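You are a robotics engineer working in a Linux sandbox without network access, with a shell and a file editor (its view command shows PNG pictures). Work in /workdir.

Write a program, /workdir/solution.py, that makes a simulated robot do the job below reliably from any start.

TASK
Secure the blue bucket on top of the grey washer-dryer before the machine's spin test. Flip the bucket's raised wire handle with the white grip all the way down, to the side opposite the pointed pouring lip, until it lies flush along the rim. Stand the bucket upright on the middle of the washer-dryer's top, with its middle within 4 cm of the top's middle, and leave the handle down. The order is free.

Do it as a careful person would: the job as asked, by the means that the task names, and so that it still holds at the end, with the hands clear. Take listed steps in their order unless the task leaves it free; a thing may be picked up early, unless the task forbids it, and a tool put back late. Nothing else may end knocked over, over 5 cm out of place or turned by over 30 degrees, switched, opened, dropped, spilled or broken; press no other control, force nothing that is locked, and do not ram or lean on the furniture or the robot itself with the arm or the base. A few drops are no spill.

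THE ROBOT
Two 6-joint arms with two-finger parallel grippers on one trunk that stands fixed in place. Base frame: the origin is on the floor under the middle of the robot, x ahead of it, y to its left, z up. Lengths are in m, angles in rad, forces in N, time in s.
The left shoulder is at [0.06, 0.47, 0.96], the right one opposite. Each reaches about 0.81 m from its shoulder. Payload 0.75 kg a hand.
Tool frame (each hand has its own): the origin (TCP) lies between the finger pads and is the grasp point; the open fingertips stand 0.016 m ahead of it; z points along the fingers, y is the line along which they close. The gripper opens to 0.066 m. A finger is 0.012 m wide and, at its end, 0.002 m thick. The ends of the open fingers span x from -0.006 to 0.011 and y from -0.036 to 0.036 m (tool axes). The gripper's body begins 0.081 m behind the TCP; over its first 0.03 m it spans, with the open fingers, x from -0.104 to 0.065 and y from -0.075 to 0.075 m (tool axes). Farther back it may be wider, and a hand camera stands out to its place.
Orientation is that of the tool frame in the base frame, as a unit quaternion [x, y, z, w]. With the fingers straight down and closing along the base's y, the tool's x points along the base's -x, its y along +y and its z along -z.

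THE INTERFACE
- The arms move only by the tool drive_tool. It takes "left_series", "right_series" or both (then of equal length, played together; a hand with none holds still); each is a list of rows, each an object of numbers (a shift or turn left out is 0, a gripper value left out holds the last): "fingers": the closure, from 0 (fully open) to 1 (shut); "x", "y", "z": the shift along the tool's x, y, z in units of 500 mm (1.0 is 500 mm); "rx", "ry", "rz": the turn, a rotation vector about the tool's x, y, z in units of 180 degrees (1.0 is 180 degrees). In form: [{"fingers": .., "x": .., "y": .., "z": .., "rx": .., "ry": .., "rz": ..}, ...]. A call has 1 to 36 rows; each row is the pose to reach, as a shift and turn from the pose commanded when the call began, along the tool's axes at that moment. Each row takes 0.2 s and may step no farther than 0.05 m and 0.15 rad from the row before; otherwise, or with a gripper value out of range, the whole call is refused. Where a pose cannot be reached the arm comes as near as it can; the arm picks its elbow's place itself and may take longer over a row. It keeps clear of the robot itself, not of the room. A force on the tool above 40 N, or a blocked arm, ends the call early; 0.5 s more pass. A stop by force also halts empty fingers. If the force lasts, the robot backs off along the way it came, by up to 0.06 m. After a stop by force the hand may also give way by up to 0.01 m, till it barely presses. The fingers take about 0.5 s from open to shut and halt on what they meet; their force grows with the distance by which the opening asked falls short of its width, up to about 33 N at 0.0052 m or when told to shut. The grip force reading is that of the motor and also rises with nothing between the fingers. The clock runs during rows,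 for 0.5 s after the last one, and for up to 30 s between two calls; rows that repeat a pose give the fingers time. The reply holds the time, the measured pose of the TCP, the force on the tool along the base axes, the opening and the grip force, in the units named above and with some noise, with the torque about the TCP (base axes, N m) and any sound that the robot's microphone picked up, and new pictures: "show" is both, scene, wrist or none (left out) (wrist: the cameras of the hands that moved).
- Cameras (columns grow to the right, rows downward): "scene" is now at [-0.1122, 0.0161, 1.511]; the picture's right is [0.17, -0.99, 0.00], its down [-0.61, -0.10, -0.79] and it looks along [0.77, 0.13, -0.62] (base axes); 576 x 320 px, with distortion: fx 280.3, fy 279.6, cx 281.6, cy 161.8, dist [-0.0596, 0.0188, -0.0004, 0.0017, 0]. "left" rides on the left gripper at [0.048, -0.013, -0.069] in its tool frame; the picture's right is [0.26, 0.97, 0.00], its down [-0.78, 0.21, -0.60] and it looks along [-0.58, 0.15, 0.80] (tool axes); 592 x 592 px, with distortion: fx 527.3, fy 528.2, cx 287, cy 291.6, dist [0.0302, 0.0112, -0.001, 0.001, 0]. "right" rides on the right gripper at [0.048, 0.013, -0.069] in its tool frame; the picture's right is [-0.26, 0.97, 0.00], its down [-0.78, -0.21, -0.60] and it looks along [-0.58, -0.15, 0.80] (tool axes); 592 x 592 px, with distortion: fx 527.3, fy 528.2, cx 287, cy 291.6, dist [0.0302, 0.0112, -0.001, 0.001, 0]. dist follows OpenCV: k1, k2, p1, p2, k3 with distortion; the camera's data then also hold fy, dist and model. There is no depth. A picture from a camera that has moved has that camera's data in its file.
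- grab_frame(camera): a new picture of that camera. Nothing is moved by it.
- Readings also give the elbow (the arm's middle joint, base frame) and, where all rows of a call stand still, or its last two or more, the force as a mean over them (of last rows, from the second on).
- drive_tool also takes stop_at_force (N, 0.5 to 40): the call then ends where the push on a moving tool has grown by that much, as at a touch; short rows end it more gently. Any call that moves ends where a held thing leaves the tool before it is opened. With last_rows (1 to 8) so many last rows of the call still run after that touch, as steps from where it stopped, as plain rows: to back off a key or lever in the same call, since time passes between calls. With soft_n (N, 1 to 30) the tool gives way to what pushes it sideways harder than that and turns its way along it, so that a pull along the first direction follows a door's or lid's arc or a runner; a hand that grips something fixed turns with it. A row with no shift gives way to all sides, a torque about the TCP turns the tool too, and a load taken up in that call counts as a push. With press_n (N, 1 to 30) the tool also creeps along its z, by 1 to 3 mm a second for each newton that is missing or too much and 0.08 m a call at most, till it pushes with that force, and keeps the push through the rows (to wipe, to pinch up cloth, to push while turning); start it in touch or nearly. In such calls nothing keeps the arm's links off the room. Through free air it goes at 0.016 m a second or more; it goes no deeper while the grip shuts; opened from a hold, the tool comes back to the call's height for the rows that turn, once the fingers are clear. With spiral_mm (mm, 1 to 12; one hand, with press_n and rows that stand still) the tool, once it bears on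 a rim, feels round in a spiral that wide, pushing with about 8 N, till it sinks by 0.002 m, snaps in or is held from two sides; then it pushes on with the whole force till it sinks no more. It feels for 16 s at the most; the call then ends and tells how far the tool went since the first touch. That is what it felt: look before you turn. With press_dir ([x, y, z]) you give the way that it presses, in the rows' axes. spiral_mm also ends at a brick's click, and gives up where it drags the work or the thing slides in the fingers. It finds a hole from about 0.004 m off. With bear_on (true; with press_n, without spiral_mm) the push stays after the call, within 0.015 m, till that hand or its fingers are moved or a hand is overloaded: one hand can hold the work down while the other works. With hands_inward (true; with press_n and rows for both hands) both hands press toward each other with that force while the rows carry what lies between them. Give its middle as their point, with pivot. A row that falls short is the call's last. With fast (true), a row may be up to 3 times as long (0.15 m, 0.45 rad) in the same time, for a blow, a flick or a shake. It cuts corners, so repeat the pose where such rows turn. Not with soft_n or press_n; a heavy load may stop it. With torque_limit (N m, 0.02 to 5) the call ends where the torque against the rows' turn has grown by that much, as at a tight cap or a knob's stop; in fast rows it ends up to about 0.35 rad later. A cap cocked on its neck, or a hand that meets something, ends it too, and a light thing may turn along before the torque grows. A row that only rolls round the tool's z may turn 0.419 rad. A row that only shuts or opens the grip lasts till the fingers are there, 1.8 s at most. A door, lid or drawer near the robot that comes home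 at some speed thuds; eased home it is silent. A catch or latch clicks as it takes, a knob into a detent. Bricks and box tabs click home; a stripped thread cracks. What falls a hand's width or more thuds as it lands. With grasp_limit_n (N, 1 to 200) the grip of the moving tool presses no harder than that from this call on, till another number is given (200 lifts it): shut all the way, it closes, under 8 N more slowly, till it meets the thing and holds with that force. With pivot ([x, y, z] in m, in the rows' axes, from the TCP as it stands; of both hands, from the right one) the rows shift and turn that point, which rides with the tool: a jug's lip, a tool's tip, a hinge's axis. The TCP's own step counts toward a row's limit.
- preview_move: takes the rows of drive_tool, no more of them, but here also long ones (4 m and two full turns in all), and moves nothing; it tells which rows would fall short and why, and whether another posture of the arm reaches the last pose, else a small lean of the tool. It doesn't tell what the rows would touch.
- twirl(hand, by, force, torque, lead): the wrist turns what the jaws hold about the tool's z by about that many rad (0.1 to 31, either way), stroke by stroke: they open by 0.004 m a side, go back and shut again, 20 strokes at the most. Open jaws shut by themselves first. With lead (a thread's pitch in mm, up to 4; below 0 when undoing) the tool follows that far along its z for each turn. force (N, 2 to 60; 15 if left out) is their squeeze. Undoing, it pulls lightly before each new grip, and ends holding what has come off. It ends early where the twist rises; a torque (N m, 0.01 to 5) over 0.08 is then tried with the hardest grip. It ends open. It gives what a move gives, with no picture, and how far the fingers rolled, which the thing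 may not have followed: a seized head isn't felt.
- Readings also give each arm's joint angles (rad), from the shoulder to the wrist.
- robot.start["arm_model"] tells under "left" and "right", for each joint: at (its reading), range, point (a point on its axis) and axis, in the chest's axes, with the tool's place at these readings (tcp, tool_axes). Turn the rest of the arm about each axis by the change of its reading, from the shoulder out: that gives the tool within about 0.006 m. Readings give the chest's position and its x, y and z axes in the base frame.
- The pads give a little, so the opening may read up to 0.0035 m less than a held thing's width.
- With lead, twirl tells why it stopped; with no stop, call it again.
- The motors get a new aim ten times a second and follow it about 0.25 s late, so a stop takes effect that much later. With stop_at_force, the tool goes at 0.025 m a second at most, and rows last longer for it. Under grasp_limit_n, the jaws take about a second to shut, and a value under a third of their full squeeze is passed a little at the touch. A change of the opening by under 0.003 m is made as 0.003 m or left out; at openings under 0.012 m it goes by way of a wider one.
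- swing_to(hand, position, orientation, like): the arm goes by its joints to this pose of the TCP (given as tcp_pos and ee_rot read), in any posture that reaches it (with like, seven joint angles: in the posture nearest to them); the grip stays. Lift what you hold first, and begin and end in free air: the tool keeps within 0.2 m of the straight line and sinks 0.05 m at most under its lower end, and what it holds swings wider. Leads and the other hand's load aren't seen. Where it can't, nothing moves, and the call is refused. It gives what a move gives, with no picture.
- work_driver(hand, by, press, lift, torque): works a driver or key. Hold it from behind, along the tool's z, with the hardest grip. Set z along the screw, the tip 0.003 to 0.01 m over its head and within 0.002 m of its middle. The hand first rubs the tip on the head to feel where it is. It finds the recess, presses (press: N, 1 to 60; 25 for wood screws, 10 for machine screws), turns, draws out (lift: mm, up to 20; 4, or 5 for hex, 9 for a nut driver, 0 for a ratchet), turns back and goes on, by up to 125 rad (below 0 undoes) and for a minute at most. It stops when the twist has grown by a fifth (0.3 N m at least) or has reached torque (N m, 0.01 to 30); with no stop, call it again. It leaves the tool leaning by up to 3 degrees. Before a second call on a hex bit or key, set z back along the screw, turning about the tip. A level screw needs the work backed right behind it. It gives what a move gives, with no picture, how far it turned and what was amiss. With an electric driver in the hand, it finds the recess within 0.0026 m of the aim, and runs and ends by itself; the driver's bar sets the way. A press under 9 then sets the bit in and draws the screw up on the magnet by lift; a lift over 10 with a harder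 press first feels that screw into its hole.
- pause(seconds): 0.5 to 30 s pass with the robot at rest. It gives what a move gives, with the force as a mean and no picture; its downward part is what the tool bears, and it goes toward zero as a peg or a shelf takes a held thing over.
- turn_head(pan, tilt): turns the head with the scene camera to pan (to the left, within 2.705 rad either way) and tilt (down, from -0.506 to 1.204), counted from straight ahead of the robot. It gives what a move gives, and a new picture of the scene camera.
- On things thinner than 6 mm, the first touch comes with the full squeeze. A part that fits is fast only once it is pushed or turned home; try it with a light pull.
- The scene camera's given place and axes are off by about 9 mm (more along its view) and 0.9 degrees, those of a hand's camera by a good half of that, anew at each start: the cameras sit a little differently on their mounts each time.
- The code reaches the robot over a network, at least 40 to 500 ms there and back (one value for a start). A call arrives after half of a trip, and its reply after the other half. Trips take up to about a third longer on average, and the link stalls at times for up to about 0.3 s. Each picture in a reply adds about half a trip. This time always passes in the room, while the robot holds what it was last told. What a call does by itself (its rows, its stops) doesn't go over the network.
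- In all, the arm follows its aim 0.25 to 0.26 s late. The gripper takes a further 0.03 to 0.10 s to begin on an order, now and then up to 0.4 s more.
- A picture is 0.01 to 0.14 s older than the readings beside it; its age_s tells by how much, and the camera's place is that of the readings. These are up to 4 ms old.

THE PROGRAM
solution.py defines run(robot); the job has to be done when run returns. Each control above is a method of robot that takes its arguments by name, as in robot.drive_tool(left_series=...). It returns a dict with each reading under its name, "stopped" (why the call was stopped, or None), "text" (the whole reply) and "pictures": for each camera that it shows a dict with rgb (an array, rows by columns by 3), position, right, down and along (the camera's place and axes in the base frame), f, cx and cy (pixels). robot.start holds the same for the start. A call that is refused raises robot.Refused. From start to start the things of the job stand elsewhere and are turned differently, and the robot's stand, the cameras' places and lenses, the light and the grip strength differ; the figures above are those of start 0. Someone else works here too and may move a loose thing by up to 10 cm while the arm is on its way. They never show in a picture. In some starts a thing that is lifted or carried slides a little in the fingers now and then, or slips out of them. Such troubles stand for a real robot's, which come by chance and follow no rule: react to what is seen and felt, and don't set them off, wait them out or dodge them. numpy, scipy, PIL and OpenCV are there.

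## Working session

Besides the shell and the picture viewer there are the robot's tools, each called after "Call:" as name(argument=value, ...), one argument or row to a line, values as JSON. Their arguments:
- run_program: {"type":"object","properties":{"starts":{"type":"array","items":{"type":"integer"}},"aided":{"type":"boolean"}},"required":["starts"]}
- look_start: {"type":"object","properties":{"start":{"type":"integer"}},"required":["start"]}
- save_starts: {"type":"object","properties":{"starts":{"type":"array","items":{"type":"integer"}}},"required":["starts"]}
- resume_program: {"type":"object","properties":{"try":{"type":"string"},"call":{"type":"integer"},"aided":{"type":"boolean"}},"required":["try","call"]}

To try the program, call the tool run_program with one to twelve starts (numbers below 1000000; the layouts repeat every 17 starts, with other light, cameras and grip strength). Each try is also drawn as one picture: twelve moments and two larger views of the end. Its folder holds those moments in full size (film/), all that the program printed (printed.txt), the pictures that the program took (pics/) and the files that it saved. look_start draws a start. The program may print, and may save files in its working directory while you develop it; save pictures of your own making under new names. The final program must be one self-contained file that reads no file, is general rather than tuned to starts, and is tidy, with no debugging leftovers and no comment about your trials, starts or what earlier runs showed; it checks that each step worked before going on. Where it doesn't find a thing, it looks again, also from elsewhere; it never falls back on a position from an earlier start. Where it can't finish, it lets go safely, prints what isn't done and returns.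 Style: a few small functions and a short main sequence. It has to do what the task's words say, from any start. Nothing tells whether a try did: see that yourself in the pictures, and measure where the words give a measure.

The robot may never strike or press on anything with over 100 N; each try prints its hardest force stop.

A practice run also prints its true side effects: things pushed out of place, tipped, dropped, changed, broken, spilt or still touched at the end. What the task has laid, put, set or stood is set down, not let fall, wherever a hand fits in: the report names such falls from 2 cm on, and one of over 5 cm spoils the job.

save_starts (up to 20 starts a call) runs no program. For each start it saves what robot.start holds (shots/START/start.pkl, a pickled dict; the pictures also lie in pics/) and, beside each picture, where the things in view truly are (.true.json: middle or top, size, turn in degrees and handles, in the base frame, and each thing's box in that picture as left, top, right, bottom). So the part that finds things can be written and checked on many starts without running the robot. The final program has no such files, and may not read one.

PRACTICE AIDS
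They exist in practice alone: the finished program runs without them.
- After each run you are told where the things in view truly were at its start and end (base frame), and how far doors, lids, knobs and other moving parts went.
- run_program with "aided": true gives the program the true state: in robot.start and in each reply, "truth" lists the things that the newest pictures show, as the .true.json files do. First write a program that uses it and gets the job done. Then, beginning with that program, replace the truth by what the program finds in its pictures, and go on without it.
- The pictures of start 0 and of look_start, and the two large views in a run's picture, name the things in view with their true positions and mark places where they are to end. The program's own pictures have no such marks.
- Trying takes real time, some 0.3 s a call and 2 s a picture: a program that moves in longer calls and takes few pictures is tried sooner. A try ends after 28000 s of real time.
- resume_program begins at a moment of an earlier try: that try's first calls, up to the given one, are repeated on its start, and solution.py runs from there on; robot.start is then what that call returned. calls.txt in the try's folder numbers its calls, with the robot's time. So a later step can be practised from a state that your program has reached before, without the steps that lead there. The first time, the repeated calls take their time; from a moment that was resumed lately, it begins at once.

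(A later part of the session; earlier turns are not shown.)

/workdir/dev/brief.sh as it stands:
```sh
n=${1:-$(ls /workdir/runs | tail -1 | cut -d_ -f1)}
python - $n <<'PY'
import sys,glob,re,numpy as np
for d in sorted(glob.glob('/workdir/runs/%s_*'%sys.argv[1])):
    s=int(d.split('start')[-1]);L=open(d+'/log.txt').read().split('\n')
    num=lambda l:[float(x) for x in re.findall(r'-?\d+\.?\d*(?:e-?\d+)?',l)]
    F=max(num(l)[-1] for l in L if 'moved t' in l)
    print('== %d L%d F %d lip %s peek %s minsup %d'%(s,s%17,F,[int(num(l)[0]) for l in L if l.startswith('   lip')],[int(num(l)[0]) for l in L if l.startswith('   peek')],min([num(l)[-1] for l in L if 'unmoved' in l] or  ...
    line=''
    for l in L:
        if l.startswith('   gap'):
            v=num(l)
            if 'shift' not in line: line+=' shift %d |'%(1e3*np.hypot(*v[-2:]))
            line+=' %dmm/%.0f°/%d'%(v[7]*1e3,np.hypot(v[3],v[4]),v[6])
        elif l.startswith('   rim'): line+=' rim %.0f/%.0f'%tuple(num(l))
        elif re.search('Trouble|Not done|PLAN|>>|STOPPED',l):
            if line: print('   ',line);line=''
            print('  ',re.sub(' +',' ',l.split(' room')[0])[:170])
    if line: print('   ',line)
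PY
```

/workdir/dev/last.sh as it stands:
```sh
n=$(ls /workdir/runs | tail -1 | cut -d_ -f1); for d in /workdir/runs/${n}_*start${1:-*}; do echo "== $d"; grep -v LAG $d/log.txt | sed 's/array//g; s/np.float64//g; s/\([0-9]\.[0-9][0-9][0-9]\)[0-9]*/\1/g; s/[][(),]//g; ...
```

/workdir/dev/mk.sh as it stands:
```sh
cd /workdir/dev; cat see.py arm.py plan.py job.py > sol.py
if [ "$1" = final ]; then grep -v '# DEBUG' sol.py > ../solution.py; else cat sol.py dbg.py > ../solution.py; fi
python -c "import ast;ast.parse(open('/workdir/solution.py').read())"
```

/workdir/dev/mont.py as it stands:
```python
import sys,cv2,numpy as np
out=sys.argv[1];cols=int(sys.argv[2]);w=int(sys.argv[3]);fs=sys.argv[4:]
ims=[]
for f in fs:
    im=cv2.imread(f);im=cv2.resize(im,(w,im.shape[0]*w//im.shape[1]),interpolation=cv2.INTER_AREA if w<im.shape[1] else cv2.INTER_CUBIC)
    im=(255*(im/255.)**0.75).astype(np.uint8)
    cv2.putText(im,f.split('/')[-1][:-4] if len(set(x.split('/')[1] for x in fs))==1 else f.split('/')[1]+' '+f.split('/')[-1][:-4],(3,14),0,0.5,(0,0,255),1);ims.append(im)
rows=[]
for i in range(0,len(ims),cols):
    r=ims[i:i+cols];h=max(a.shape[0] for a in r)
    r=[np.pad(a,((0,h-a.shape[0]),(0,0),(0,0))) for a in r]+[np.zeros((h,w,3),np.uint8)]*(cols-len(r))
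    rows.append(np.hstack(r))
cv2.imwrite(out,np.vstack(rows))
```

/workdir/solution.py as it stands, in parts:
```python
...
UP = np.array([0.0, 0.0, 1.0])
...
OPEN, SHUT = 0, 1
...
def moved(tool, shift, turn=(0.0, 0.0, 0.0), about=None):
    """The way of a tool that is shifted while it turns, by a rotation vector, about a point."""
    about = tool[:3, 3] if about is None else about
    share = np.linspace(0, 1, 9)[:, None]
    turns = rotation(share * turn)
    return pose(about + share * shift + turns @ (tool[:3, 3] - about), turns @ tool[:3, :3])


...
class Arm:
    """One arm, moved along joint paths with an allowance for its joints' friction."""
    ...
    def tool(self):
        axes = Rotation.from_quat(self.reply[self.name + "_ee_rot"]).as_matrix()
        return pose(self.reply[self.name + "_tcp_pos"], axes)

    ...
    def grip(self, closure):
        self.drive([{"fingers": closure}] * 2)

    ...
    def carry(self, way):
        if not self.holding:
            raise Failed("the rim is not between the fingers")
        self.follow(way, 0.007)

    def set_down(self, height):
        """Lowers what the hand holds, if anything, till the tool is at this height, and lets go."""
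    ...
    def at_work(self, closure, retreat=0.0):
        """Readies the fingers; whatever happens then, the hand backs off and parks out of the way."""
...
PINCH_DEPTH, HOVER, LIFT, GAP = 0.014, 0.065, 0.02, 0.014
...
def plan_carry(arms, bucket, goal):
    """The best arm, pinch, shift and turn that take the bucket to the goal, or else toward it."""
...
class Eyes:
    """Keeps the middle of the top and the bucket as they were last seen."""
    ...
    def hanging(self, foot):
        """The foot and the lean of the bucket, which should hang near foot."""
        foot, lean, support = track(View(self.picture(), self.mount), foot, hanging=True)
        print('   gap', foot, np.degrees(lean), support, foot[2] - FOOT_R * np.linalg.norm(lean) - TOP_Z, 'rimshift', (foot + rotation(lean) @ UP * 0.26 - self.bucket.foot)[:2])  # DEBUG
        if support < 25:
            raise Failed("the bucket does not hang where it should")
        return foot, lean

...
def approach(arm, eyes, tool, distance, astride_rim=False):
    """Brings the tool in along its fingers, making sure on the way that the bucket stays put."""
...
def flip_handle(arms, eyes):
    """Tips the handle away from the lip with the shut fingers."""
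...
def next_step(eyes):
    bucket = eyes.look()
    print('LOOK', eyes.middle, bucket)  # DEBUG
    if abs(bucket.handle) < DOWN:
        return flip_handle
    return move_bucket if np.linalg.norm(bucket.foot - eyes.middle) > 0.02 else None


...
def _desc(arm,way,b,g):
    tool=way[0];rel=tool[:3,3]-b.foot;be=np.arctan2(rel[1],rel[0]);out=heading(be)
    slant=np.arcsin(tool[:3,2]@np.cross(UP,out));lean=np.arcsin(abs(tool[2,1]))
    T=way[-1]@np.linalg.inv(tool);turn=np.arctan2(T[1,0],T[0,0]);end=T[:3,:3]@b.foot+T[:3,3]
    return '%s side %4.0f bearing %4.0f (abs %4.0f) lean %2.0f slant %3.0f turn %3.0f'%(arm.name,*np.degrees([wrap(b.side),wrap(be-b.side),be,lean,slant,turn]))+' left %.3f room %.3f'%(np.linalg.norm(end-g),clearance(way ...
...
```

```bash
cd /workdir && for s in 127 122; do sh dev/last.sh $s | sed -n '/PLAN/,$p' | grep -v unmoved | head -48 | tail -42; done
```

```text
 .. left joints allow a turn about the tool's z of: 4.014 -1.92
 TRUE 0.478 0.067 0.984 side -1.71 tilt 0 z 0.852 1.117 grip 0.457 -0.077 1.089 93.0
 moved t 36.1 tcp 0.414 0.264 1.216 err mm 0. -1.2 1.9 w 0.065 F 22.0
 J -0.572 0.043 1.026 0.095 1.693 -1.117 dJ 0.002 -0.005 0.013 0.002 -0.007 -0.005 travel -1. 1. -1. 1. 1. 1. Fv -11.6 9.0 -15.8
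 .. left joints allow a turn about the tool's z of: 2.967 -2.967
 moved t 42.3 tcp 0.49 0.605 1.404 err mm -7.8 -0.2 4.5 w 0.065 F 8.0
 J 0.309 -0.222 1.264 -0.017 0.594 0.006 dJ -0.009 0.022 -0.014 0.017 0.006 -0.006 travel 1. -1. 1. -1. -1. 1. Fv 5.1 0.4 5.6
Trouble: the bucket has been moved
 lip 31.610
LOOK 0.623 0.215 0.852 Bucketfoot=0.463 0.067 0.852 side=4.537 handle=1.623
PLAN left side -100 bearing -135 abs 125 lean 18 slant -15 turn -0 left 0.000 room 0.037-0.835 0.065 1.415 0.229 1.333 -1.503-0.309 0.271 1.134 0.031 1.339 -0.961
 .. left joints allow a turn about the tool's z of: 2.967 -2.967
 .. left joints allow a turn about the tool's z of: 4.538 -1.571
 moved t 52.1 tcp 0.37 0.178 1.158 err mm 4.9 0.5 -0.2 w 0.065 F 3.0
 J -0.859 0.043 1.238 0.222 1.533 -1.487 dJ -0.016 -0.01 0.013 0.014 -0. -0.01 travel -1. 1. -1. 1. 1. -1. Fv 0.3 0.8 3.3
 .. left joints allow a turn about the tool's z of: 4.538 -1.571
 moved t 54.3 tcp 0.369 0.177 1.137 err mm -1.4 0.9 -6.4 w 0.065 F 8.0
 J -0.865 0.033 1.323 0.232 1.471 -1.504 dJ 0.001 0.004 -0.024 0.001 0.01 0.005 travel 1. 1. 1. 1. -1. -1. Fv 0.9 -2.6 7.0
 rim -0.2 3.959
 .. left joints allow a turn about the tool's z of: 4.538 -1.571
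 moved t 56.6 tcp 0.389 0.172 1.1 err mm -0.5 -0.3 1.3 w 0.065 F 7.0
 J -0.836 0.066 1.408 0.229 1.34 -1.5 dJ 0.001 -0.001 0.006 0. -0.007 -0.004 travel 1. 1. 1. -1. -1. -1. Fv -0.6 -1.7 6.8
 .. left joints allow a turn about the tool's z of: 4.538 -1.571
 TRUE 0.462 0.055 0.99 side -1.87 tilt 3 z 0.847 1.133 grip 0.416 -0.08 1.1 93.0
 .. left joints allow a turn about the tool's z of: 4.538 -1.571
 TRUE 0.461 0.056 1.005 side -1.87 tilt 3 z 0.864 1.146 grip 0.415 -0.079 1.113 93.0
 moved t 59.7 tcp 0.39 0.173 1.114 err mm -0.5 0.5 -3.7 w 0.005 F 23.0
 J -0.832 0.085 1.334 0.223 1.413 -1.473 dJ 0.001 -0.006 -0.003 -0.002 -0.007 -0.002 travel 1. 1. -1. -1. 1. 1. Fv -11.0 13.5 -14.7
 gap 0.453 0.05 0.872 -1.897 -3.814 0. 77.121 0.012 rimshift -0.027 -0.008
 .. left joints allow a turn about the tool's z of: 4.363 -1.571
 TRUE 0.476 0.068 1.002 side -1.87 tilt 2 z 0.865 1.139 grip 0.434 -0.07 1.11 93.0
 moved t 61.5 tcp 0.41 0.183 1.116 err mm -0.9 -1. 0.3 w 0.005 F 25.0
 J -0.766 0.147 1.231 0.18 1.486 -1.393 dJ 0.001 0.001 -0. 0.005 0.001 0. travel 1. 1. -1. -1. 1. 1. Fv -13.4 12.6 -16.3
 gap 0.463 0.065 0.868 -0.649 -1.059 0. 80.125 0.013 rimshift -0.005 0.001
 .. left joints allow a turn about the tool's z of: 4.189 -1.92
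 TRUE 0.56 0.144 1.001 side -1.87 tilt 2 z 0.863 1.139 grip 0.519 0.005 1.108 93.0
 moved t 65.8 tcp 0.494 0.258 1.117 err mm 0.8 0.8 0.1 w 0.005 F 27.0
 J -0.497 0.252 1.08 0.103 1.51 -1.126 dJ -0.002 -0.001 0.001 -0.001 0. 0. travel 1. 1. -1. -1. 1. 1. Fv -18.7 9.5 -16.5
 gap 0.546 0.142 0.866 0.05 -0.807 0. 81.358 0.013 rimshift 0.079 0.075
 .. left joints allow a turn about the tool's z of: 3.84 -2.094
 TRUE 0.639 0.218 1.0 side -1.87 tilt 2 z 0.861 1.138 grip 0.599 0.08 1.107 93.0
 moved t 70.0 tcp 0.574 0.332 1.116 err mm 0.2 1.4 -1.7 w 0.005 F 34.0
 moved t 41.8 tcp 0.42 0.149 1.142 err mm -2.3 -0.8 -10.2 w 0.066 F 5.0
 J -0.687 0.059 1.336 -0.106 1.166 2.672 dJ -0.009 -0.007 -0.017 0.035 -0.004 -0.012 travel -1. 1. 1. -1. 1. 1. Fv 0.1 1.1 4.8
 .. left joints allow a turn about the tool's z of: 0.349 -5.585
 moved t 44.6 tcp 0.396 0.177 1.199 err mm -0.6 0.1 3.5 w 0.066 F 8.0
 J -0.669 -0.024 1.245 -0.111 1.327 2.672 dJ 0.001 0.008 -0.003 -0. 0.01 0. travel 1. -1. -1. -1. 1. 1. Fv 1.0 -2.0 -8.2
 .. left joints allow a turn about the tool's z of: 2.967 -2.967
 moved t 52.6 tcp 0.495 0.604 1.402 err mm -3.1 -1.7 2.6 w 0.066 F 13.0
 J 0.298 -0.208 1.251 0. 0.603 0.011 dJ 0.002 0.008 -0.001 -0. -0.003 -0.011 travel 1. -1. 1. 1. -1. -1. Fv 9.8 1.7 8.2
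Trouble: the bucket has been moved
 lip 6.989
LOOK 0.576 0.023 0.852 Bucketfoot= 0.425 -0.07 0.852 side=3.141 handle=1.623
PLAN left side -180 bearing -105 abs 75 lean 19 slant -30 turn 30 left 0.000 room 0.030-0.815 0.371 1.05 0.025 1.109 2.495-0.671 0.428 0.961 0.254 1.195 2.093
 .. left joints allow a turn about the tool's z of: 2.967 -2.967
 .. left joints allow a turn about the tool's z of: 0.524 -5.411
 .. left joints allow a turn about the tool's z of: 0.524 -5.411
 moved t 64.1 tcp 0.436 0.079 1.151 err mm 4.3 -1.6 -0.9 w 0.066 F 24.0
 J -0.813 0.284 1.002 0.021 1.251 2.498 dJ -0.005 -0.023 0.033 0.005 -0.017 -0.004 travel -1. 1. -1. 1. 1. 1. Fv -14.4 14.9 -12.9
 .. left joints allow a turn about the tool's z of: 0.524 -5.411
 moved t 66.8 tcp 0.439 0.073 1.137 err mm 0.3 -0.8 -1.3 w 0.066 F 7.0
 J -0.817 0.288 1.045 0.022 1.198 2.498 dJ -0.001 -0.003 0. 0.004 0.002 -0.003 travel -1. 1. 1. 1. -1. -1. Fv 1.1 -0.9 6.7
 rim -2.6 2.931
 .. left joints allow a turn about the tool's z of: 0.524 -5.411
 moved t 69.5 tcp 0.457 0.054 1.097 err mm -1.4 -0.6 -1.6 w 0.066 F 4.0
 J -0.816 0.373 1.052 0.021 1.112 2.496 dJ 0.001 -0.001 -0.001 0.004 -0.003 -0.001 travel -1. 1. 1. 1. -1. -1. Fv -1.8 0.8 3.7
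 .. left joints allow a turn about the tool's z of: 0.524 -5.411
 TRUE 0.426 -0.081 0.988 side 2.95 tilt 2 z 0.849 1.126 grip 0.281 -0.052 1.09 93.0
 .. left joints allow a turn about the tool's z of: 0.524 -5.411
 TRUE 0.432 -0.081 1.003 side 3.0 tilt 2 z 0.864 1.141 grip 0.286 -0.058 1.104 93.0
 moved t 73.2 tcp 0.458 0.054 1.111 err mm 0.1 0.2 -2.7 w 0.019 F 30.0
 J -0.815 0.392 0.97 0.026 1.182 2.511 dJ 0. -0.003 -0.001 -0.002 -0.003 0.001 travel -1. 1. -1. 1. 1. -1. Fv -17.2 18.0 -16.6
 gap 0.427 -0.073 0.872 -0.006 -4.32 0. 70.650 0.012 rimshift -0.018 -0.003
 .. left joints allow a turn about the tool's z of: 0.524 -5.585
 TRUE 0.439 -0.077 0.998 side 3.0 tilt 2 z 0.86 1.137 grip 0.298 -0.055 1.107 93.0
 moved t 75.1 tcp 0.47 0.058 1.106 err mm 1.3 0.2 0. w 0.019 F 32.0
 J -0.78 0.453 0.876 -0.023 1.256 2.537 dJ -0. -0.008 0.015 -0.005 -0.011 0.001 travel 1. 1. -1. -1. 1. 1. Fv -19.8 18.6 -17.0
 gap 0.427 -0.069 0.866 0.155 -1.4 0. 76.648 0.011 rimshift -0.004 -0. 
 .. left joints allow a turn about the tool's z of: 0.698 -5.411
 TRUE 0.515 -0.027 0.995 side -3.02 tilt 3 z 0.853 1.137 grip 0.375 -0.041 1.107 93.0
 moved t 80.1 tcp 0.513 0.112 1.102 err mm -0.8 0.8 -3.1 w 0.019 F 25.0
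 J -0.685 0.443 0.899 0.049 1.263 2.363 dJ -0.003 0.005 -0.018 0.009 0.008 -0.002 travel 1. 1. -1. 1. 1. -1. Fv -16.8 13.0 -13.8
 gap 0.5 -0.023 0.863 -1.449 -0.613 0. 80.704 0.008 rimshift 0.072 0.054
 .. left joints allow a turn about the tool's z of: 0.873 -5.236
```

```bash
cd /workdir && python - <<'EOF'
import glob,re
for f in sorted(glob.glob('runs/01[5678]_*/log.txt')):
    L=open(f).read().split('\n')
    for i,l in enumerate(L):
        m=re.search(r'err mm \[(.*?)\]',l)
        if m:
            e=[float(x) for x in m.group(1).split()]
            if max(map(abs,e))>16: print(f.split('/')[1],l.strip()); print('      ',L[i+1][:200] if ' J ' in L[i+1] else '')
EOF
sh dev/last.sh 127 | grep -v -e unmoved -e allow | tail -22
```

```text
015_start103 moved t 73.1 tcp [0.492 0.248 1.139] err mm [  6.3  -0.4 -19.9] w 0.0661 F 10.0
       
015_start117 moved t 226.9 tcp [0.519 0.338 1.139] err mm [  3.7  -5.3 -20.1] w 0.0659 F 8.0
       
016_start103 moved t 75.7 tcp [0.486 0.231 1.146] err mm [  3.9  -2.8 -16.3] w 0.0661 F 10.0
       
016_start117 moved t 24.9 tcp [0.489 0.601 1.415] err mm [-9.1 -4.1 16.1] w 0.0 F 3.0
       
017_start119 moved t 54.6 tcp [0.518 0.329 1.169] err mm [ -1.4   0.1 -42.4] w 0.0 F 10.0
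       
017_start122 moved t 68.9 tcp [0.53  0.172 1.112] err mm [ -3.9   3.4 -49.2] w 0.066 F 28.0
       
017_start127 moved t 57.5 tcp [0.563 0.344 1.109] err mm [ -5.4   0.7 -52. ] w 0.0657 F 27.0
       
 TRUE 0.56 0.144 1.001 side -1.87 tilt 2 z 0.863 1.139 grip 0.519 0.005 1.108 93.0
 moved t 65.8 tcp 0.494 0.258 1.117 err mm 0.8 0.8 0.1 w 0.005 F 27.0
 J -0.497 0.252 1.08 0.103 1.51 -1.126 dJ -0.002 -0.001 0.001 -0.001 0. 0. travel 1. 1. -1. -1. 1. 1. Fv -18.7 9.5 -16.5
 gap 0.546 0.142 0.866 0.05 -0.807 0. 81.358 0.013 rimshift 0.079 0.075
 TRUE 0.639 0.218 1.0 side -1.87 tilt 2 z 0.861 1.138 grip 0.599 0.08 1.107 93.0
 moved t 70.0 tcp 0.574 0.332 1.116 err mm 0.2 1.4 -1.7 w 0.005 F 34.0
 J -0.274 0.482 0.72 0.031 1.633 -0.907 dJ -0.003 0.005 -0.015 0.001 0.01 -0.001 travel 1. 1. -1. -1. 1. 1. Fv -26.2 6.8 -20.2
 gap 0.624 0.216 0.864 -0.029 -0.64 0. 81.338 0.011 rimshift 0.158 0.15 
 TRUE 0.639 0.217 1.001 side -1.88 tilt 2 z 0.861 1.141 grip 0.599 0.079 1.109 93.0
 moved t 71.1 tcp 0.575 0.332 1.117 err mm 0.2 0.7 -0.6 w 0.005 F 35.0
 J -0.272 0.503 0.678 0.026 1.662 -0.904 dJ -0.003 0.003 -0.007 0.004 0.005 -0.004 travel 1. 1. -1. -1. 1. 1. Fv -27.7 7.4 -20.0
 gap 0.622 0.215 0.866 -0.195 -0.2 0. 84.412 0.013 rimshift 0.158 0.149
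 TRUE 0.639 0.217 0.988 side -1.87 tilt 2 z 0.848 1.128 grip 0.599 0.079 1.097 93.0
 moved t 73.6 tcp 0.574 0.332 1.104 err mm -0.4 0.3 3.9 w 0.005 F 32.0
 J -0.272 0.469 0.782 0.026 1.591 -0.905 dJ -0. -0.004 0.021 0. -0.017 -0.001 travel 1. -1. 1. -1. -1. 1. Fv 28.3 -7.5 12.0
 TRUE 0.637 0.218 0.984 side -1.87 tilt 0 z 0.852 1.117 grip 0.594 0.078 1.089 93.0
 moved t 77.6 tcp 0.554 0.333 1.169 err mm 0. -1.6 0.4 w 0.065 F 25.0
 J -0.28 0.54 0.418 0.027 1.868 -0.909 dJ 0.004 0.001 -0.001 -0.003 0.004 0.001 travel -1. 1. -1. -1. 1. 1. Fv -19.6 6.3 -14.9
 moved t 84.8 tcp 0.491 0.606 1.404 err mm -6.9 0. 4.3 w 0.065 F 14.0
 J 0.305 -0.214 1.25 -0.002 0.612 -0.003 dJ -0.005 0.014 0. 0.002 -0.012 0.003 travel 1. -1. 1. -1. -1. 1. Fv 9.2 2.0 9.8
 lip 16.108
LOOK 0.624 0.211 0.852 Bucketfoot=0.624 0.215 0.852 side=4.537 handle=1.623
```

```bash
cd /workdir && cat > dev/slide.py <<'EOF'
import glob,re,sys,numpy as np
from scipy.spatial.transform import Rotation as R
num=lambda l:[float(x) for x in re.findall(r'-?\d+\.?\d*(?:e-?\d+)?',l)]
for f in sorted(sum([glob.glob('/workdir/runs/%s_*/log.txt'%a) for a in sys.argv[1:]],[])):
    out=[];name=f.split('/')[3]
    for l in open(f).read().split('\n'):
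        if 'moved t' in l: v=num(l);tcp=np.array(v[1:4]);w=v[7]
        if l.startswith('PLAN'): out.append([' '.join(l.split()[4:6]+l.split(')')[1].split()[:6])])
        if l.startswith('   gap'):
            v=num(l);foot=np.array(v[:3]);lean=np.radians([v[3],v[4],0])
            out[-1].append('%d(%d)'%((R.from_rotvec(lean).inv().apply(tcp-foot)[2]-0.26)*1e3,w*1e3))
    for o in out:
        if len(o)>1: print(name,*o)
EOF
python dev/slide.py 015 016 017 018
```

```text
015_start102 bearing -105 lean 21 slant -15 turn 30 -5(9) -2(9) 0(9) 0(9) 1(9)
015_start103 bearing 45 lean 21 slant 15 turn 0 -17(5) -16(5) -17(5) -19(5) -17(5)
015_start104 bearing -115 lean 19 slant 0 turn 0 -11(14) -10(14) -10(14) -10(14) -10(14)
015_start104 bearing -105 lean 19 slant -0 turn 0 -8(5) -11(5) -9(5) -10(5) -9(5)
015_start104 bearing -105 lean 19 slant 0 turn -0 -10(5) -12(5) -12(5) -6(5) -8(5)
015_start104 bearing -125 lean 19 slant -0 turn -0 -8(5) -8(5) -8(5) -5(5) -9(5)
015_start104 bearing -125 lean 19 slant 0 turn -0 -9(5) -10(5) -10(5) -8(5) -7(5)
015_start104 bearing -145 lean 19 slant -0 turn 0 -9(5) -11(5) -10(5) -9(5) -9(5)
015_start104 bearing -155 lean 19 slant -0 turn 0 -10(5) -9(5) -10(5) -9(5) -8(5)
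015_start104 bearing -155 lean 19 slant -0 turn -0 -11(4) -12(5) -10(5) -7(5) -9(5)
015_start105 bearing -105 lean 22 slant -30 turn 30 -20(5) -22(5) -19(5) -16(5) 16(5)
015_start106 bearing -115 lean 19 slant -0 turn 0 -7(7) -8(7) -7(7) -8(7) -8(7)
015_start106 bearing -125 lean 19 slant 0 turn -0 -9(4) -9(4) -9(4) -9(4) -9(4)
015_start107 bearing 115 lean 19 slant 0 turn -0 -19(5) -18(5) -17(5) -16(5) -15(5)
015_start108 bearing 145 lean 19 slant 0 turn -0 -16(6) -15(6) -14(6) -12(6) -17(6)
015_start109 bearing -135 lean 20 slant -15 turn -0 -13(6) -14(6) -13(6) -13(6) -10(6)
015_start111 bearing 145 lean 19 slant -0 turn -0 -16(5) -16(5) -15(5) -16(5) -10(5)
015_start111 bearing 135 lean 20 slant -15 turn 0 -12(5) -9(5) -13(5) -14(5) -12(5)
015_start111 bearing 105 lean 22 slant -30 turn 0 -15(5) -16(5) -15(5) -16(5) -15(6)
015_start111 bearing 115 lean 21 slant -15 turn -0 -6(5) -11(5) -9(5) -10(5) -13(5)
015_start111 bearing 105 lean 22 slant -30 turn -0 -13(6) -12(6) -13(6) -12(6) -13(6)
015_start111 bearing 125 lean 21 slant -15 turn -0 -12(6) -10(5) -12(5) -12(5) -12(5)
015_start111 bearing 115 lean 21 slant -15 turn -0 -11(5) -11(5) -11(5) -12(5) -12(5)
015_start111 bearing 115 lean 21 slant -15 turn -0 -12(5) -13(5) -12(5) -9(5) -12(5)
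015_start111 bearing 115 lean 21 slant -15 turn -0 -11(5) -13(5) -12(5) -13(5) -12(5)
015_start115 bearing -105 lean 19 slant 0 turn 0 -24(16) -24(16) -23(16) -22(16) -23(16)
015_start116 bearing -105 lean 20 slant -15 turn 0 -11(4) -10(4) -11(4) -9(4) -9(4)
015_start116 bearing -135 lean 22 slant -30 turn 0 -12(5) -12(5) -12(5) -12(5) -11(5)
015_start117 bearing -125 lean 21 slant -15 turn -0 -11(14) -10(14) -11(14) -10(14) -11(14)
015_start117 bearing -105 lean 19 slant -0 turn 0 -12(17) -13(17) -13(17) -14(17) -13(17)
015_start117 bearing -105 lean 19 slant -0 turn 0 -16(17) -16(17) -16(17) -16(17) -16(17)
015_start117 bearing -115 lean 21 slant -15 turn 0 -14(5) -13(5) -13(5) -14(5) -14(5)
015_start117 bearing -115 lean 21 slant -15 turn 0 -13(5) -13(5) -12(5) -14(5) -12(5)
015_start117 bearing -105 lean 20 slant -15 turn 0 -10(11) -13(11) -12(11) -12(11) -12(11)
016_start102 bearing -115 lean 18 slant -15 turn 45 -10(6) -10(6) -6(6) -3(6) -1(6)
016_start103 bearing 55 lean 18 slant 15 turn -0 -16(6) -15(6) -16(7) -13(6) -12(6)
016_start104 bearing -115 lean 16 slant 0 turn -0 -15(4) -15(4) -6(4) -6(4) -5(5)
016_start105 bearing -105 lean 20 slant -42 turn -0 -12(7) -12(7) -12(7) -11(7) -11(7)
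016_start106 bearing -105 lean 16 slant 0 turn -0 -13(5) -13(5) -9(5) -10(5) -11(5)
016_start111 bearing 135 lean 18 slant -15 turn 0 -13(6) -13(6) -11(6) -11(6) -9(6)
016_start116 bearing -135 lean 19 slant -30 turn -0 -15(4) -14(4) -14(4) -14(4) -12(4)
016_start117 bearing -115 lean 18 slant -15 turn 0 -18(5) -16(5) -16(5) -17(5) -17(5)
017_start110 bearing -125 lean 18 slant -15 turn -0 -9(6) -9(6) -8(5) -11(5) -8(5)
017_start112 bearing -125 lean 16 slant -0 turn 0 -22(14) -15(14) -16(14) -13(14) -11(14)
017_start113 bearing 105 lean 16 slant 0 turn -0 -11(6) -10(6) 5(7) 10(7) 15(7)
017_start114 bearing -105 lean 16 slant 0 turn -0 -13(5) -13(5) -12(5) -13(5) -13(5)
017_start118 bearing -115 lean 18 slant -15 turn 0 -14(4) -14(4) -12(4) -15(4) -13(4)
017_start119 bearing -105 lean 18 slant -15 turn 30 -13(16) -12(16) 5(14) 25(4)
017_start119 bearing -105 lean 18 slant -15 turn 0 -9(11) -8(11) -9(11) -8(11) -9(11)
017_start120 bearing 55 lean 19 slant 30 turn 0 -8(18) -7(18) -14(8) -16(8) -12(8)
017_start122 bearing -115 lean 19 slant -30 turn 30 -22(7) -22(7) -7(6) 1(7)
017_start122 bearing -105 lean 19 slant -30 turn -0 -15(15) -11(15) -10(15) -10(15) -10(15)
017_start123 bearing -125 lean 18 slant -15 turn -0 -8(6) -9(6) -6(6) -6(6) -7(6)
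017_start126 bearing -155 lean 19 slant -30 turn -0 -13(5) -14(5) -13(5) -12(5) -12(5)
017_start127 bearing -135 lean 18 slant -15 turn 0 -12(5) -10(5) -10(5) -11(5) -9(5)
017_start133 bearing -105 lean 18 slant -15 turn 0 -12(8) -11(8) -9(8) -8(8) -8(8)
018_start119 bearing -105 lean 18 slant -15 turn 30 -13(20) -10(15) -8(15) 0(13) 2(14)
018_start122 bearing -105 lean 19 slant -30 turn 30 -24(19) -21(19) -17(19) -12(19) -12(19)
018_start127 bearing -135 lean 18 slant -15 turn -0 -10(5) -9(5) -8(5) -7(5) -8(5)
```

```bash
cd /workdir && sh dev/last.sh 119 | grep -v -e unmoved -e allow | sed -n '/PLAN/,$p' | head -40 | tail -34; python dev/mont.py dev/m0.png 3 576 $(ls runs/017_start119/pics/*_scene.png | sed -n 8,13p)
```

```text
 rim -7.2 16.922
 moved t 37.4 tcp 0.44 0.2 1.101 err mm -0. 0.9 0.6 w 0.066 F 9.0
 J -0.598 0.103 1.357 -0.049 1.283 -0.757 dJ -0.001 0.003 -0.002 -0. 0.001 -0.001 travel -1. 1. 1. 1. -1. -1. Fv 3.1 -1.2 8.3
 TRUE 0.466 0.068 0.985 side -2.83 tilt 0 z 0.852 1.117 grip 0.328 0.023 1.089 93.0
 TRUE 0.464 0.075 0.992 side -2.84 tilt 4 z 0.846 1.137 grip 0.323 0.025 1.092 93.0
 moved t 40.4 tcp 0.439 0.199 1.116 err mm -0.6 -1. -1.3 w 0.020 F 21.0
 J -0.602 0.121 1.28 -0.044 1.356 -0.756 dJ 0.004 -0.007 0.007 -0.004 -0.01 0.002 travel -1. 1. -1. 1. 1. -1. Fv -13.0 9.5 -12.7
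 gap 0.455 0.092 0.861 4.545 -2.869 0. 89.794 -0.000 rimshift -0.013 -0.007
 TRUE 0.472 0.072 0.997 side -2.81 tilt 1 z 0.861 1.133 grip 0.335 0.022 1.102 93.0
 moved t 41.9 tcp 0.448 0.201 1.117 err mm 0.4 1.8 -1.4 w 0.015 F 27.0
 J -0.555 0.146 1.248 -0.123 1.368 -0.717 dJ -0.004 0. -0.004 0. -0. -0.008 travel 1. 1. -1. -1. 1. 1. Fv -18.4 9.6 -17.8
 gap 0.46 0.08 0.866 1.042 -2.027 0. 87.451 0.010 rimshift -0.003 -0.002
 TRUE 0.559 0.148 0.995 side -2.53 tilt 2 z 0.855 1.135 grip 0.443 0.063 1.103 93.0
 moved t 45.5 tcp 0.503 0.268 1.115 err mm -0.2 0.4 -1.7 w 0.015 F 27.0
 J -0.384 0.211 1.161 -0.111 1.403 -0.821 dJ -0.002 -0.002 -0.001 0.002 -0.003 0.003 travel 1. 1. -1. 1. 1. -1. Fv -19.9 7.0 -16.7
 gap 0.547 0.156 0.861 1.544 -0.432 0. 89.495 0.006 rimshift 0.09 0.071
 TRUE 0.641 0.224 0.99 side -2.27 tilt 3 z 0.849 1.131 grip 0.553 0.108 1.096 93.0
 moved t 48.7 tcp 0.555 0.322 1.119 err mm -0.8 -0.7 0.3 w 0.013 F 20.0
 J -0.259 0.326 0.979 -0.082 1.452 -0.962 dJ 0. 0.005 -0.008 0.004 0.006 -0.003 travel 1. 1. -1. 1. 1. -1. Fv -15.9 2.8 -11.0
 gap 0.63 0.235 0.854 2.41 0.415 0. 105.692 -0.001 rimshift 0.177 0.146
 TRUE 0.637 0.224 0.994 side -2.25 tilt 5 z 0.848 1.14 grip 0.554 0.103 1.098 93.0
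 moved t 50.9 tcp 0.552 0.316 1.129 err mm 1.7 0.3 -0.1 w 0.014 F 12.0
 J -0.261 0.319 0.962 -0.108 1.461 -0.981 dJ -0.002 -0.005 0.007 0.002 -0. 0.006 travel -1. -1. -1. -1. 1. -1. Fv 2.1 -0.5 -11.4
 gap 0.622 0.24 0.858 4.335 1.88 0. 96.960 -0.001 rimshift 0.176 0.142
 TRUE 0.64 0.221 0.99 side -2.23 tilt 3 z 0.849 1.132 grip 0.554 0.102 1.094 93.0
 moved t 52.4 tcp 0.552 0.315 1.121 err mm -0.4 -0.8 2.8 w 0.014 F 31.0
 J -0.262 0.302 1.016 -0.11 1.417 -0.98 dJ 0.001 0.004 0.002 0.002 0.002 0.004 travel -1. -1. 1. -1. -1. 1. Fv 27.4 -6.2 12.1
 TRUE 0.634 0.225 0.984 side -2.25 tilt 0 z 0.852 1.117 grip 0.542 0.111 1.089 93.0
 moved t 55.8 tcp 0.528 0.33 1.185 err mm -0.2 1. 1.3 w 0.065 F 12.0
 J -0.241 0.273 0.836 -0.122 1.614 -0.98 dJ -0.002 0.001 0.003 0.001 -0.003 -0.005 travel 1. -1. -1. -1. 1. -1. Fv -2.1 -0.9 -11.4
 moved t 61.8 tcp 0.492 0.605 1.402 err mm -6.1 -0.5 2.8 w 0.065 F 10.0
 J 0.302 -0.213 1.251 0.004 0.614 0.001 dJ -0.002 0.013 -0.001 -0.004 -0.014 -0.001 travel 1. -1. 1. 1. -1. 1. Fv 7.6 0.6 6.4
 lip 18.193
LOOK 0.63 0.218 0.852 Bucketfoot=0.628 0.227 0.852 side=4.084 handle=1.623
```

View /workdir/dev/m0.png

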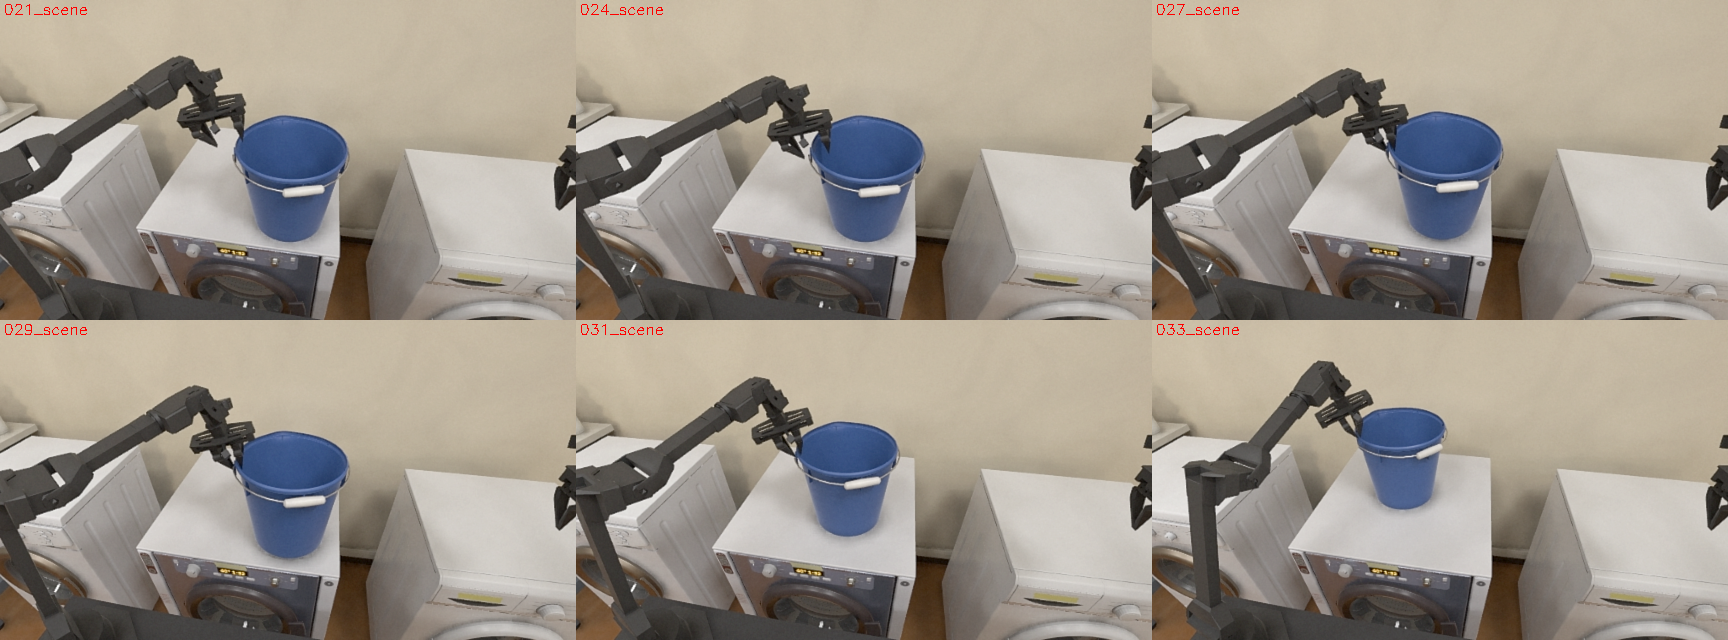

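```bash
cd /workdir/dev && cat > e7.py <<'EOF'

def _run(robot):
    arms, eyes = [Arm(robot, "left"), Arm(robot, "right")], Eyes(robot)
    for _ in range(5):
        try:
            if next_step(eyes) is flip_handle:
                flip_handle(arms, eyes); continue
            arm, pinch, shift, turn = plan_carry(arms, eyes.bucket, eyes.bucket.foot + 0.5 * (eyes.middle - eyes.bucket.foot))
            print('PLAN', _desc(arm, moved(pinch, shift, turn * UP, eyes.bucket.foot), eyes.bucket, eyes.middle))
            with arm.at_work(OPEN, HOVER):
                approach(arm, eyes, pinch, HOVER, astride_rim=True)
                aim, height = eyes.bucket.foot + 0.025 * UP, arm.tool[2, 3]
                try:
                    arm.grip(SHUT)
                    T = moved(arm.tool, 0.03 * UP); arm.carry(T); T = T[-1]
                    eyes.hanging(aim)
                    for s, t in [(1, 0), (-1, 0)] * 2 + [(0, 1), (0, -1)] * 2 + [(1, 1), (-1, -1)] * 2 + [(1, 0), (-1, 0)]:
                        W = moved(T, s * shift, t * 0.3 * UP, aim); aim = aim + s * shift; T = W[-1]
                        arm.carry(W); eyes.hanging(aim)
                except Failed as e: print('Trouble', e)
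                finally:
                    arm.set_down(height)
            return
        except Failed as e: print('Trouble', e)
EOF
sh mk.sh && cat e7.py >> ../solution.py
```

```text
(no output)
```

Call:
run_program(
  starts=[119,122,113,111],
  aided=true,
)

```text
start 119: the program ran to its end; ended at 118 s after 58 calls; force stops 1, the hardest at 40 N; side effects: none; picture: runs/019_start119/film.png
truly, at the start (base frame, m): bucket handle middle [0.466, 0.072, 1.23], turned to 0.0 degrees (shut 93.0, open -93.0); bucket middle [0.466, 0.072, 0.984], turned -72.0 degrees; grey washer-dryer power button middle [0.337, 0.391, 0.817], slid to -0.0 (shut 0.0, open 0.002); masking tape strip middle [0.368, -0.478, 0.792], turned -90.0 degrees; grey washer-dryer program dial middle [0.327, 0.336, 0.797], turned to 45.0 degrees (shut 0.0, open 315.0); white washer soap drawer middle [0.423, -0.468, 0.77], slid to 0.0 (shut 0.0, open 0.17); masking tape strip middle [0.338, 0.221, 0.831], turned -90.0 degrees; grey washer-dryer delay button middle [0.337, 0.267, 0.784], slid to -0.0 (shut 0.0, open 0.002); white washer program dial middle [0.358, -0.669, 0.777], turned to 108.0 degrees (shut 0.0, open 324.0); grey washer-dryer rinse plus button middle [0.337, 0.233, 0.784], slid to -0.0 (shut 0.0, open 0.002)
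truly, at the end (base frame, m): bucket handle middle [0.369, 0.003, 1.09], turned to 93.0 degrees (shut 93.0, open -93.0); bucket middle [0.484, 0.068, 0.984], turned -60.0 degrees; grey washer-dryer top top [0.651, 0.215, 0.852], turned -90.0 degrees; masking tape strip middle [0.368, -0.478, 0.792], turned -90.0 degrees; white washer soap drawer middle [0.423, -0.468, 0.77], slid to 0.0 (shut 0.0, open 0.17); white washer program dial middle [0.358, -0.669, 0.777], turned to 108.0 degrees (shut 0.0, open 324.0)
truly, parts that move: bucket handle turns from 93 (shut) to -93 (open) degrees: 0 at the start, 0 to 93 on the way, 93 at the end; grey washer-dryer power button slides from 0 (shut) to 2 (open) mm: -0 at the start, -0 to -0 on the way, -0 at the end; grey washer-dryer program dial turns from 0 (shut) to 315 (open) degrees: 45 at the start, 45 to 45 on the way, 45 at the end; white washer soap drawer slides from 0 (shut) to 170 (open) mm: 0 at the start, 0 to 0 on the way, 0 at the end; grey washer-dryer delay button slides from 0 (shut) to 2 (open) mm: -0 at the start, -0 to -0 on the way, -0 at the end; white washer program dial turns from 0 (shut) to 324 (open) degrees: 108 at the start, 108 to 108 on the way, 108 at the end; grey washer-dryer rinse plus button slides from 0 (shut) to 2 (open) mm: -0 at the start, -0 to -0 on the way, -0 at the end; grey washer-dryer spin dial turns from -90 (shut) to 90 (open) degrees: 30 at the start, 30 to 30 on the way, 30 at the end

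start 122: the program ran to its end; ended at 141 s after 65 calls; force stops 0; side effects: none; picture: runs/019_start122/film.png
truly, at the start (base frame, m): bucket handle middle [0.421, -0.006, 1.23], turned to 0.0 degrees (shut 93.0, open -93.0); bucket middle [0.421, -0.006, 0.984], turned -84.0 degrees; slim washer power button middle [0.326, 0.679, 0.801], slid to -0.0 (shut 0.0, open 0.002); masking tape strip middle [0.318, -0.678, 0.792], turned -90.0 degrees; slim washer prewash button middle [0.326, 0.713, 0.799], slid to -0.0 (shut 0.0, open 0.002); white washer soap drawer middle [0.373, -0.668, 0.77], slid to 0.0 (shut 0.0, open 0.17)
truly, at the end (base frame, m): bucket handle middle [0.418, -0.037, 1.09], turned to 93.0 degrees (shut 93.0, open -93.0); bucket middle [0.543, 0.006, 0.984], turned -71.0 degrees; masking tape strip middle [0.318, -0.678, 0.792], turned -90.0 degrees; white washer soap drawer middle [0.373, -0.668, 0.77], slid to 0.0 (shut 0.0, open 0.17)
truly, parts that move: bucket handle turns from 93 (shut) to -93 (open) degrees: 0 at the start, 0 to 93 on the way, 93 at the end; slim washer power button slides from 0 (shut) to 2 (open) mm: -0 at the start, -0 to -0 on the way, -0 at the end; slim washer prewash button slides from 0 (shut) to 2 (open) mm: -0 at the start, -0 to -0 on the way, -0 at the end; white washer soap drawer slides from 0 (shut) to 170 (open) mm: 0 at the start, 0 to 0 on the way, 0 at the end; grey washer-dryer program dial turns from 0 (shut) to 315 (open) degrees: 45 at the start, 45 to 45 on the way, 45 at the end; grey washer-dryer delay button slides from 0 (shut) to 2 (open) mm: -0 at the start, -0 to -0 on the way, -0 at the end

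start 113: the program ran to its end; ended at 129 s after 60 calls; force stops 0; side effects: none; picture: runs/019_start113/film.png
truly, at the start (base frame, m): bucket handle middle [0.447, 0.07, 1.23], turned to 0.0 degrees (shut 93.0, open -93.0); bucket middle [0.447, 0.07, 0.984], turned 150.0 degrees; masking tape strip middle [0.318, -0.478, 0.792], turned -90.0 degrees; grey washer-dryer program dial middle [0.277, 0.336, 0.797], turned to 45.0 degrees (shut 0.0, open 315.0); white washer soap drawer middle [0.373, -0.468, 0.77], slid to 0.0 (shut 0.0, open 0.17); masking tape strip middle [0.288, 0.221, 0.831], turned -90.0 degrees; white washer program dial middle [0.308, -0.669, 0.777], turned to 108.0 degrees (shut 0.0, open 324.0)
truly, at the end (base frame, m): bucket handle middle [0.534, 0.134, 1.09], turned to 93.0 degrees (shut 93.0, open -93.0); bucket middle [0.44, 0.041, 0.984], turned 135.0 degrees; masking tape strip middle [0.318, -0.478, 0.792], turned -90.0 degrees; white washer soap drawer middle [0.373, -0.468, 0.77], slid to 0.0 (shut 0.0, open 0.17); white washer program dial middle [0.308, -0.669, 0.777], turned to 108.0 degrees (shut 0.0, open 324.0)
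truly, parts that move: bucket handle turns from 93 (shut) to -93 (open) degrees: 0 at the start, 0 to 93 on the way, 93 at the end; grey washer-dryer program dial turns from 0 (shut) to 315 (open) degrees: 45 at the start, 45 to 45 on the way, 45 at the end; white washer soap drawer slides from 0 (shut) to 170 (open) mm: 0 at the start, 0 to 0 on the way, 0 at the end; white washer program dial turns from 0 (shut) to 324 (open) degrees: 108 at the start, 108 to 108 on the way, 108 at the end; grey washer-dryer spin dial turns from -90 (shut) to 90 (open) degrees: 30 at the start, 30 to 30 on the way, 30 at the end; grey washer-dryer start button slides from 0 (shut) to 2 (open) mm: -0 at the start, -0 to -0 on the way, -0 at the end; grey washer-dryer prewash button slides from 0 (shut) to 2 (open) mm: -0 at the start, -0 to -0 on the way, -0 at the end; grey washer-dryer rinse plus button slides from 0 (shut) to 2 (open) mm: -0 at the start, -0 to -0 on the way, -0 at the end

start 111: the program ran to its end; ended at 111 s after 55 calls; force stops 0; side effects: none; picture: runs/019_start111/film.png
truly, at the start (base frame, m): bucket handle middle [0.422, 0.023, 1.23], turned to 0.0 degrees (shut 93.0, open -93.0); bucket middle [0.422, 0.023, 0.984], turned 72.0 degrees; masking tape strip middle [0.318, -0.528, 0.792], turned -90.0 degrees; white washer soap drawer middle [0.373, -0.518, 0.77], slid to 0.0 (shut 0.0, open 0.17); grey washer-dryer program dial middle [0.277, 0.286, 0.797], turned to 45.0 degrees (shut 0.0, open 315.0); masking tape strip middle [0.288, 0.171, 0.831], turned -90.0 degrees
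truly, at the end (base frame, m): bucket middle [0.431, 0.028, 0.984], turned 77.0 degrees
truly, parts that move: bucket handle turns from 93 (shut) to -93 (open) degrees: 0 at the start, 0 to 93 on the way, 93 at the end; white washer soap drawer slides from 0 (shut) to 170 (open) mm: 0 at the start, 0 to 0 on the way, 0 at the end; grey washer-dryer program dial turns from 0 (shut) to 315 (open) degrees: 45 at the start, 45 to 45 on the way, 45 at the end; grey washer-dryer spin dial turns from -90 (shut) to 90 (open) degrees: 30 at the start, 30 to 30 on the way, 30 at the end
```

```bash
cd /workdir && python dev/slide.py 019; sh dev/brief.sh 019; cd dev; sh mk.sh
```

```text
019_start111 bearing 145 lean 16 slant 0 turn -0 -21(5) -19(5) -21(5) -19(5) -21(5) -18(5) -22(5) -21(5) -21(5) -19(5) -21(5) -19(5) -20(5) -17(5) -20(5)
019_start113 bearing 105 lean 16 slant 0 turn -0 -11(6) -11(6) -8(8) -7(8) -8(8) 0(8) -7(7) 0(8) -9(7) 1(8) -7(7) 0(8) -7(7) -6(8) -4(6)
019_start119 bearing -105 lean 18 slant -15 turn -0 -13(16) -13(16) -13(16) -13(16) -12(16) -10(16) -13(14) -8(14) -7(14) -3(14) -6(14) -2(14) -6(14) -6(14) 0(12)
019_start122 bearing -105 lean 19 slant -30 turn 15 -14(13) -14(13) -14(13) -13(13) -12(13) -2(13) -14(13) -4(13) -9(8) -5(8) -9(8) 5(8) -10(8) -7(7) -6(7)
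== 111 L9 F 28 lip [22, 23] peek [] minsup 96
   PLAN left side -16 bearing 145 (abs 129) lean 16 slant 0 turn -0 left 0.109
     rim 12/23 shift 8 | 22mm/1°/97 25mm/2°/91 26mm/1°/97 27mm/1°/90 26mm/1°/98 27mm/2°/84 27mm/0°/96 30mm/1°/93 26mm/1°/94 30mm/1°/89 26mm/1°/95 29mm/1°/91 27mm/0°/94 26mm/2°/90 25mm/1°/96
== 113 L11 F 35 lip [23, 17] peek [] minsup 69
   PLAN left side 62 bearing 105 (abs 167) lean 16 slant 0 turn -0 left 0.101
     rim -4/18 shift 21 | 15mm/1°/90 30mm/1°/94 0mm/6°/86 3mm/6°/92 0mm/7°/90 4mm/3°/71 1mm/6°/88 4mm/4°/73 0mm/7°/90 2mm/4°/82 0mm/6°/83 2mm/4°/81 0mm/7°/85 1mm/6°/89 0mm/6°/88
== 119 L0 F 32 lip [24, 13] peek [] minsup 86
   PLAN left side -158 bearing -105 (abs 97) lean 18 slant -15 turn -0 left 0.112
     rim -7/17 shift 10 | 20mm/2°/79 21mm/3°/93 23mm/3°/80 24mm/3°/91 23mm/3°/83 26mm/3°/76 23mm/4°/81 18mm/4°/74 1mm/7°/78 0mm/6°/90 0mm/8°/72 0mm/6°/89 1mm/8°/73 -1mm/7°/98 0mm/8°/73
    STOPPED stopped in row 4 (left hand): the force on the tool passed its limit at 40 N (the readings are from after the stop); the commanded pose is now the measured one
== 122 L3 F 37 lip [20, 18, 12] peek [] minsup 71
   PLAN left side -172 bearing -105 (abs 83) lean 18 slant -15 turn 30 left 0.083
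   Trouble the bucket has been moved
   PLAN left side -172 bearing -105 (abs 83) lean 19 slant -30 turn 15 left 0.034
     rim -4/3 shift 10 | 1mm/8°/77 0mm/10°/79 1mm/9°/77 2mm/10°/78 1mm/10°/76 -1mm/8°/70 3mm/11°/72 -1mm/9°/71 0mm/10°/77 0mm/8°/78 0mm/9°/78 -6mm/7°/73 0mm/9°/79 0mm/9°/80 0mm/9°/79
```

```bash
cd /workdir && python dev/mont.py dev/m0.png 4 440 $(for s in 119 122 113 111; do ls runs/019_start$s/pics/*_left.png | tail -1; done) $(for s in 105 102 116 103; do ls runs/016_start$s/pics/*_left.png | tail -1; done)
```

```text
(no output)
```

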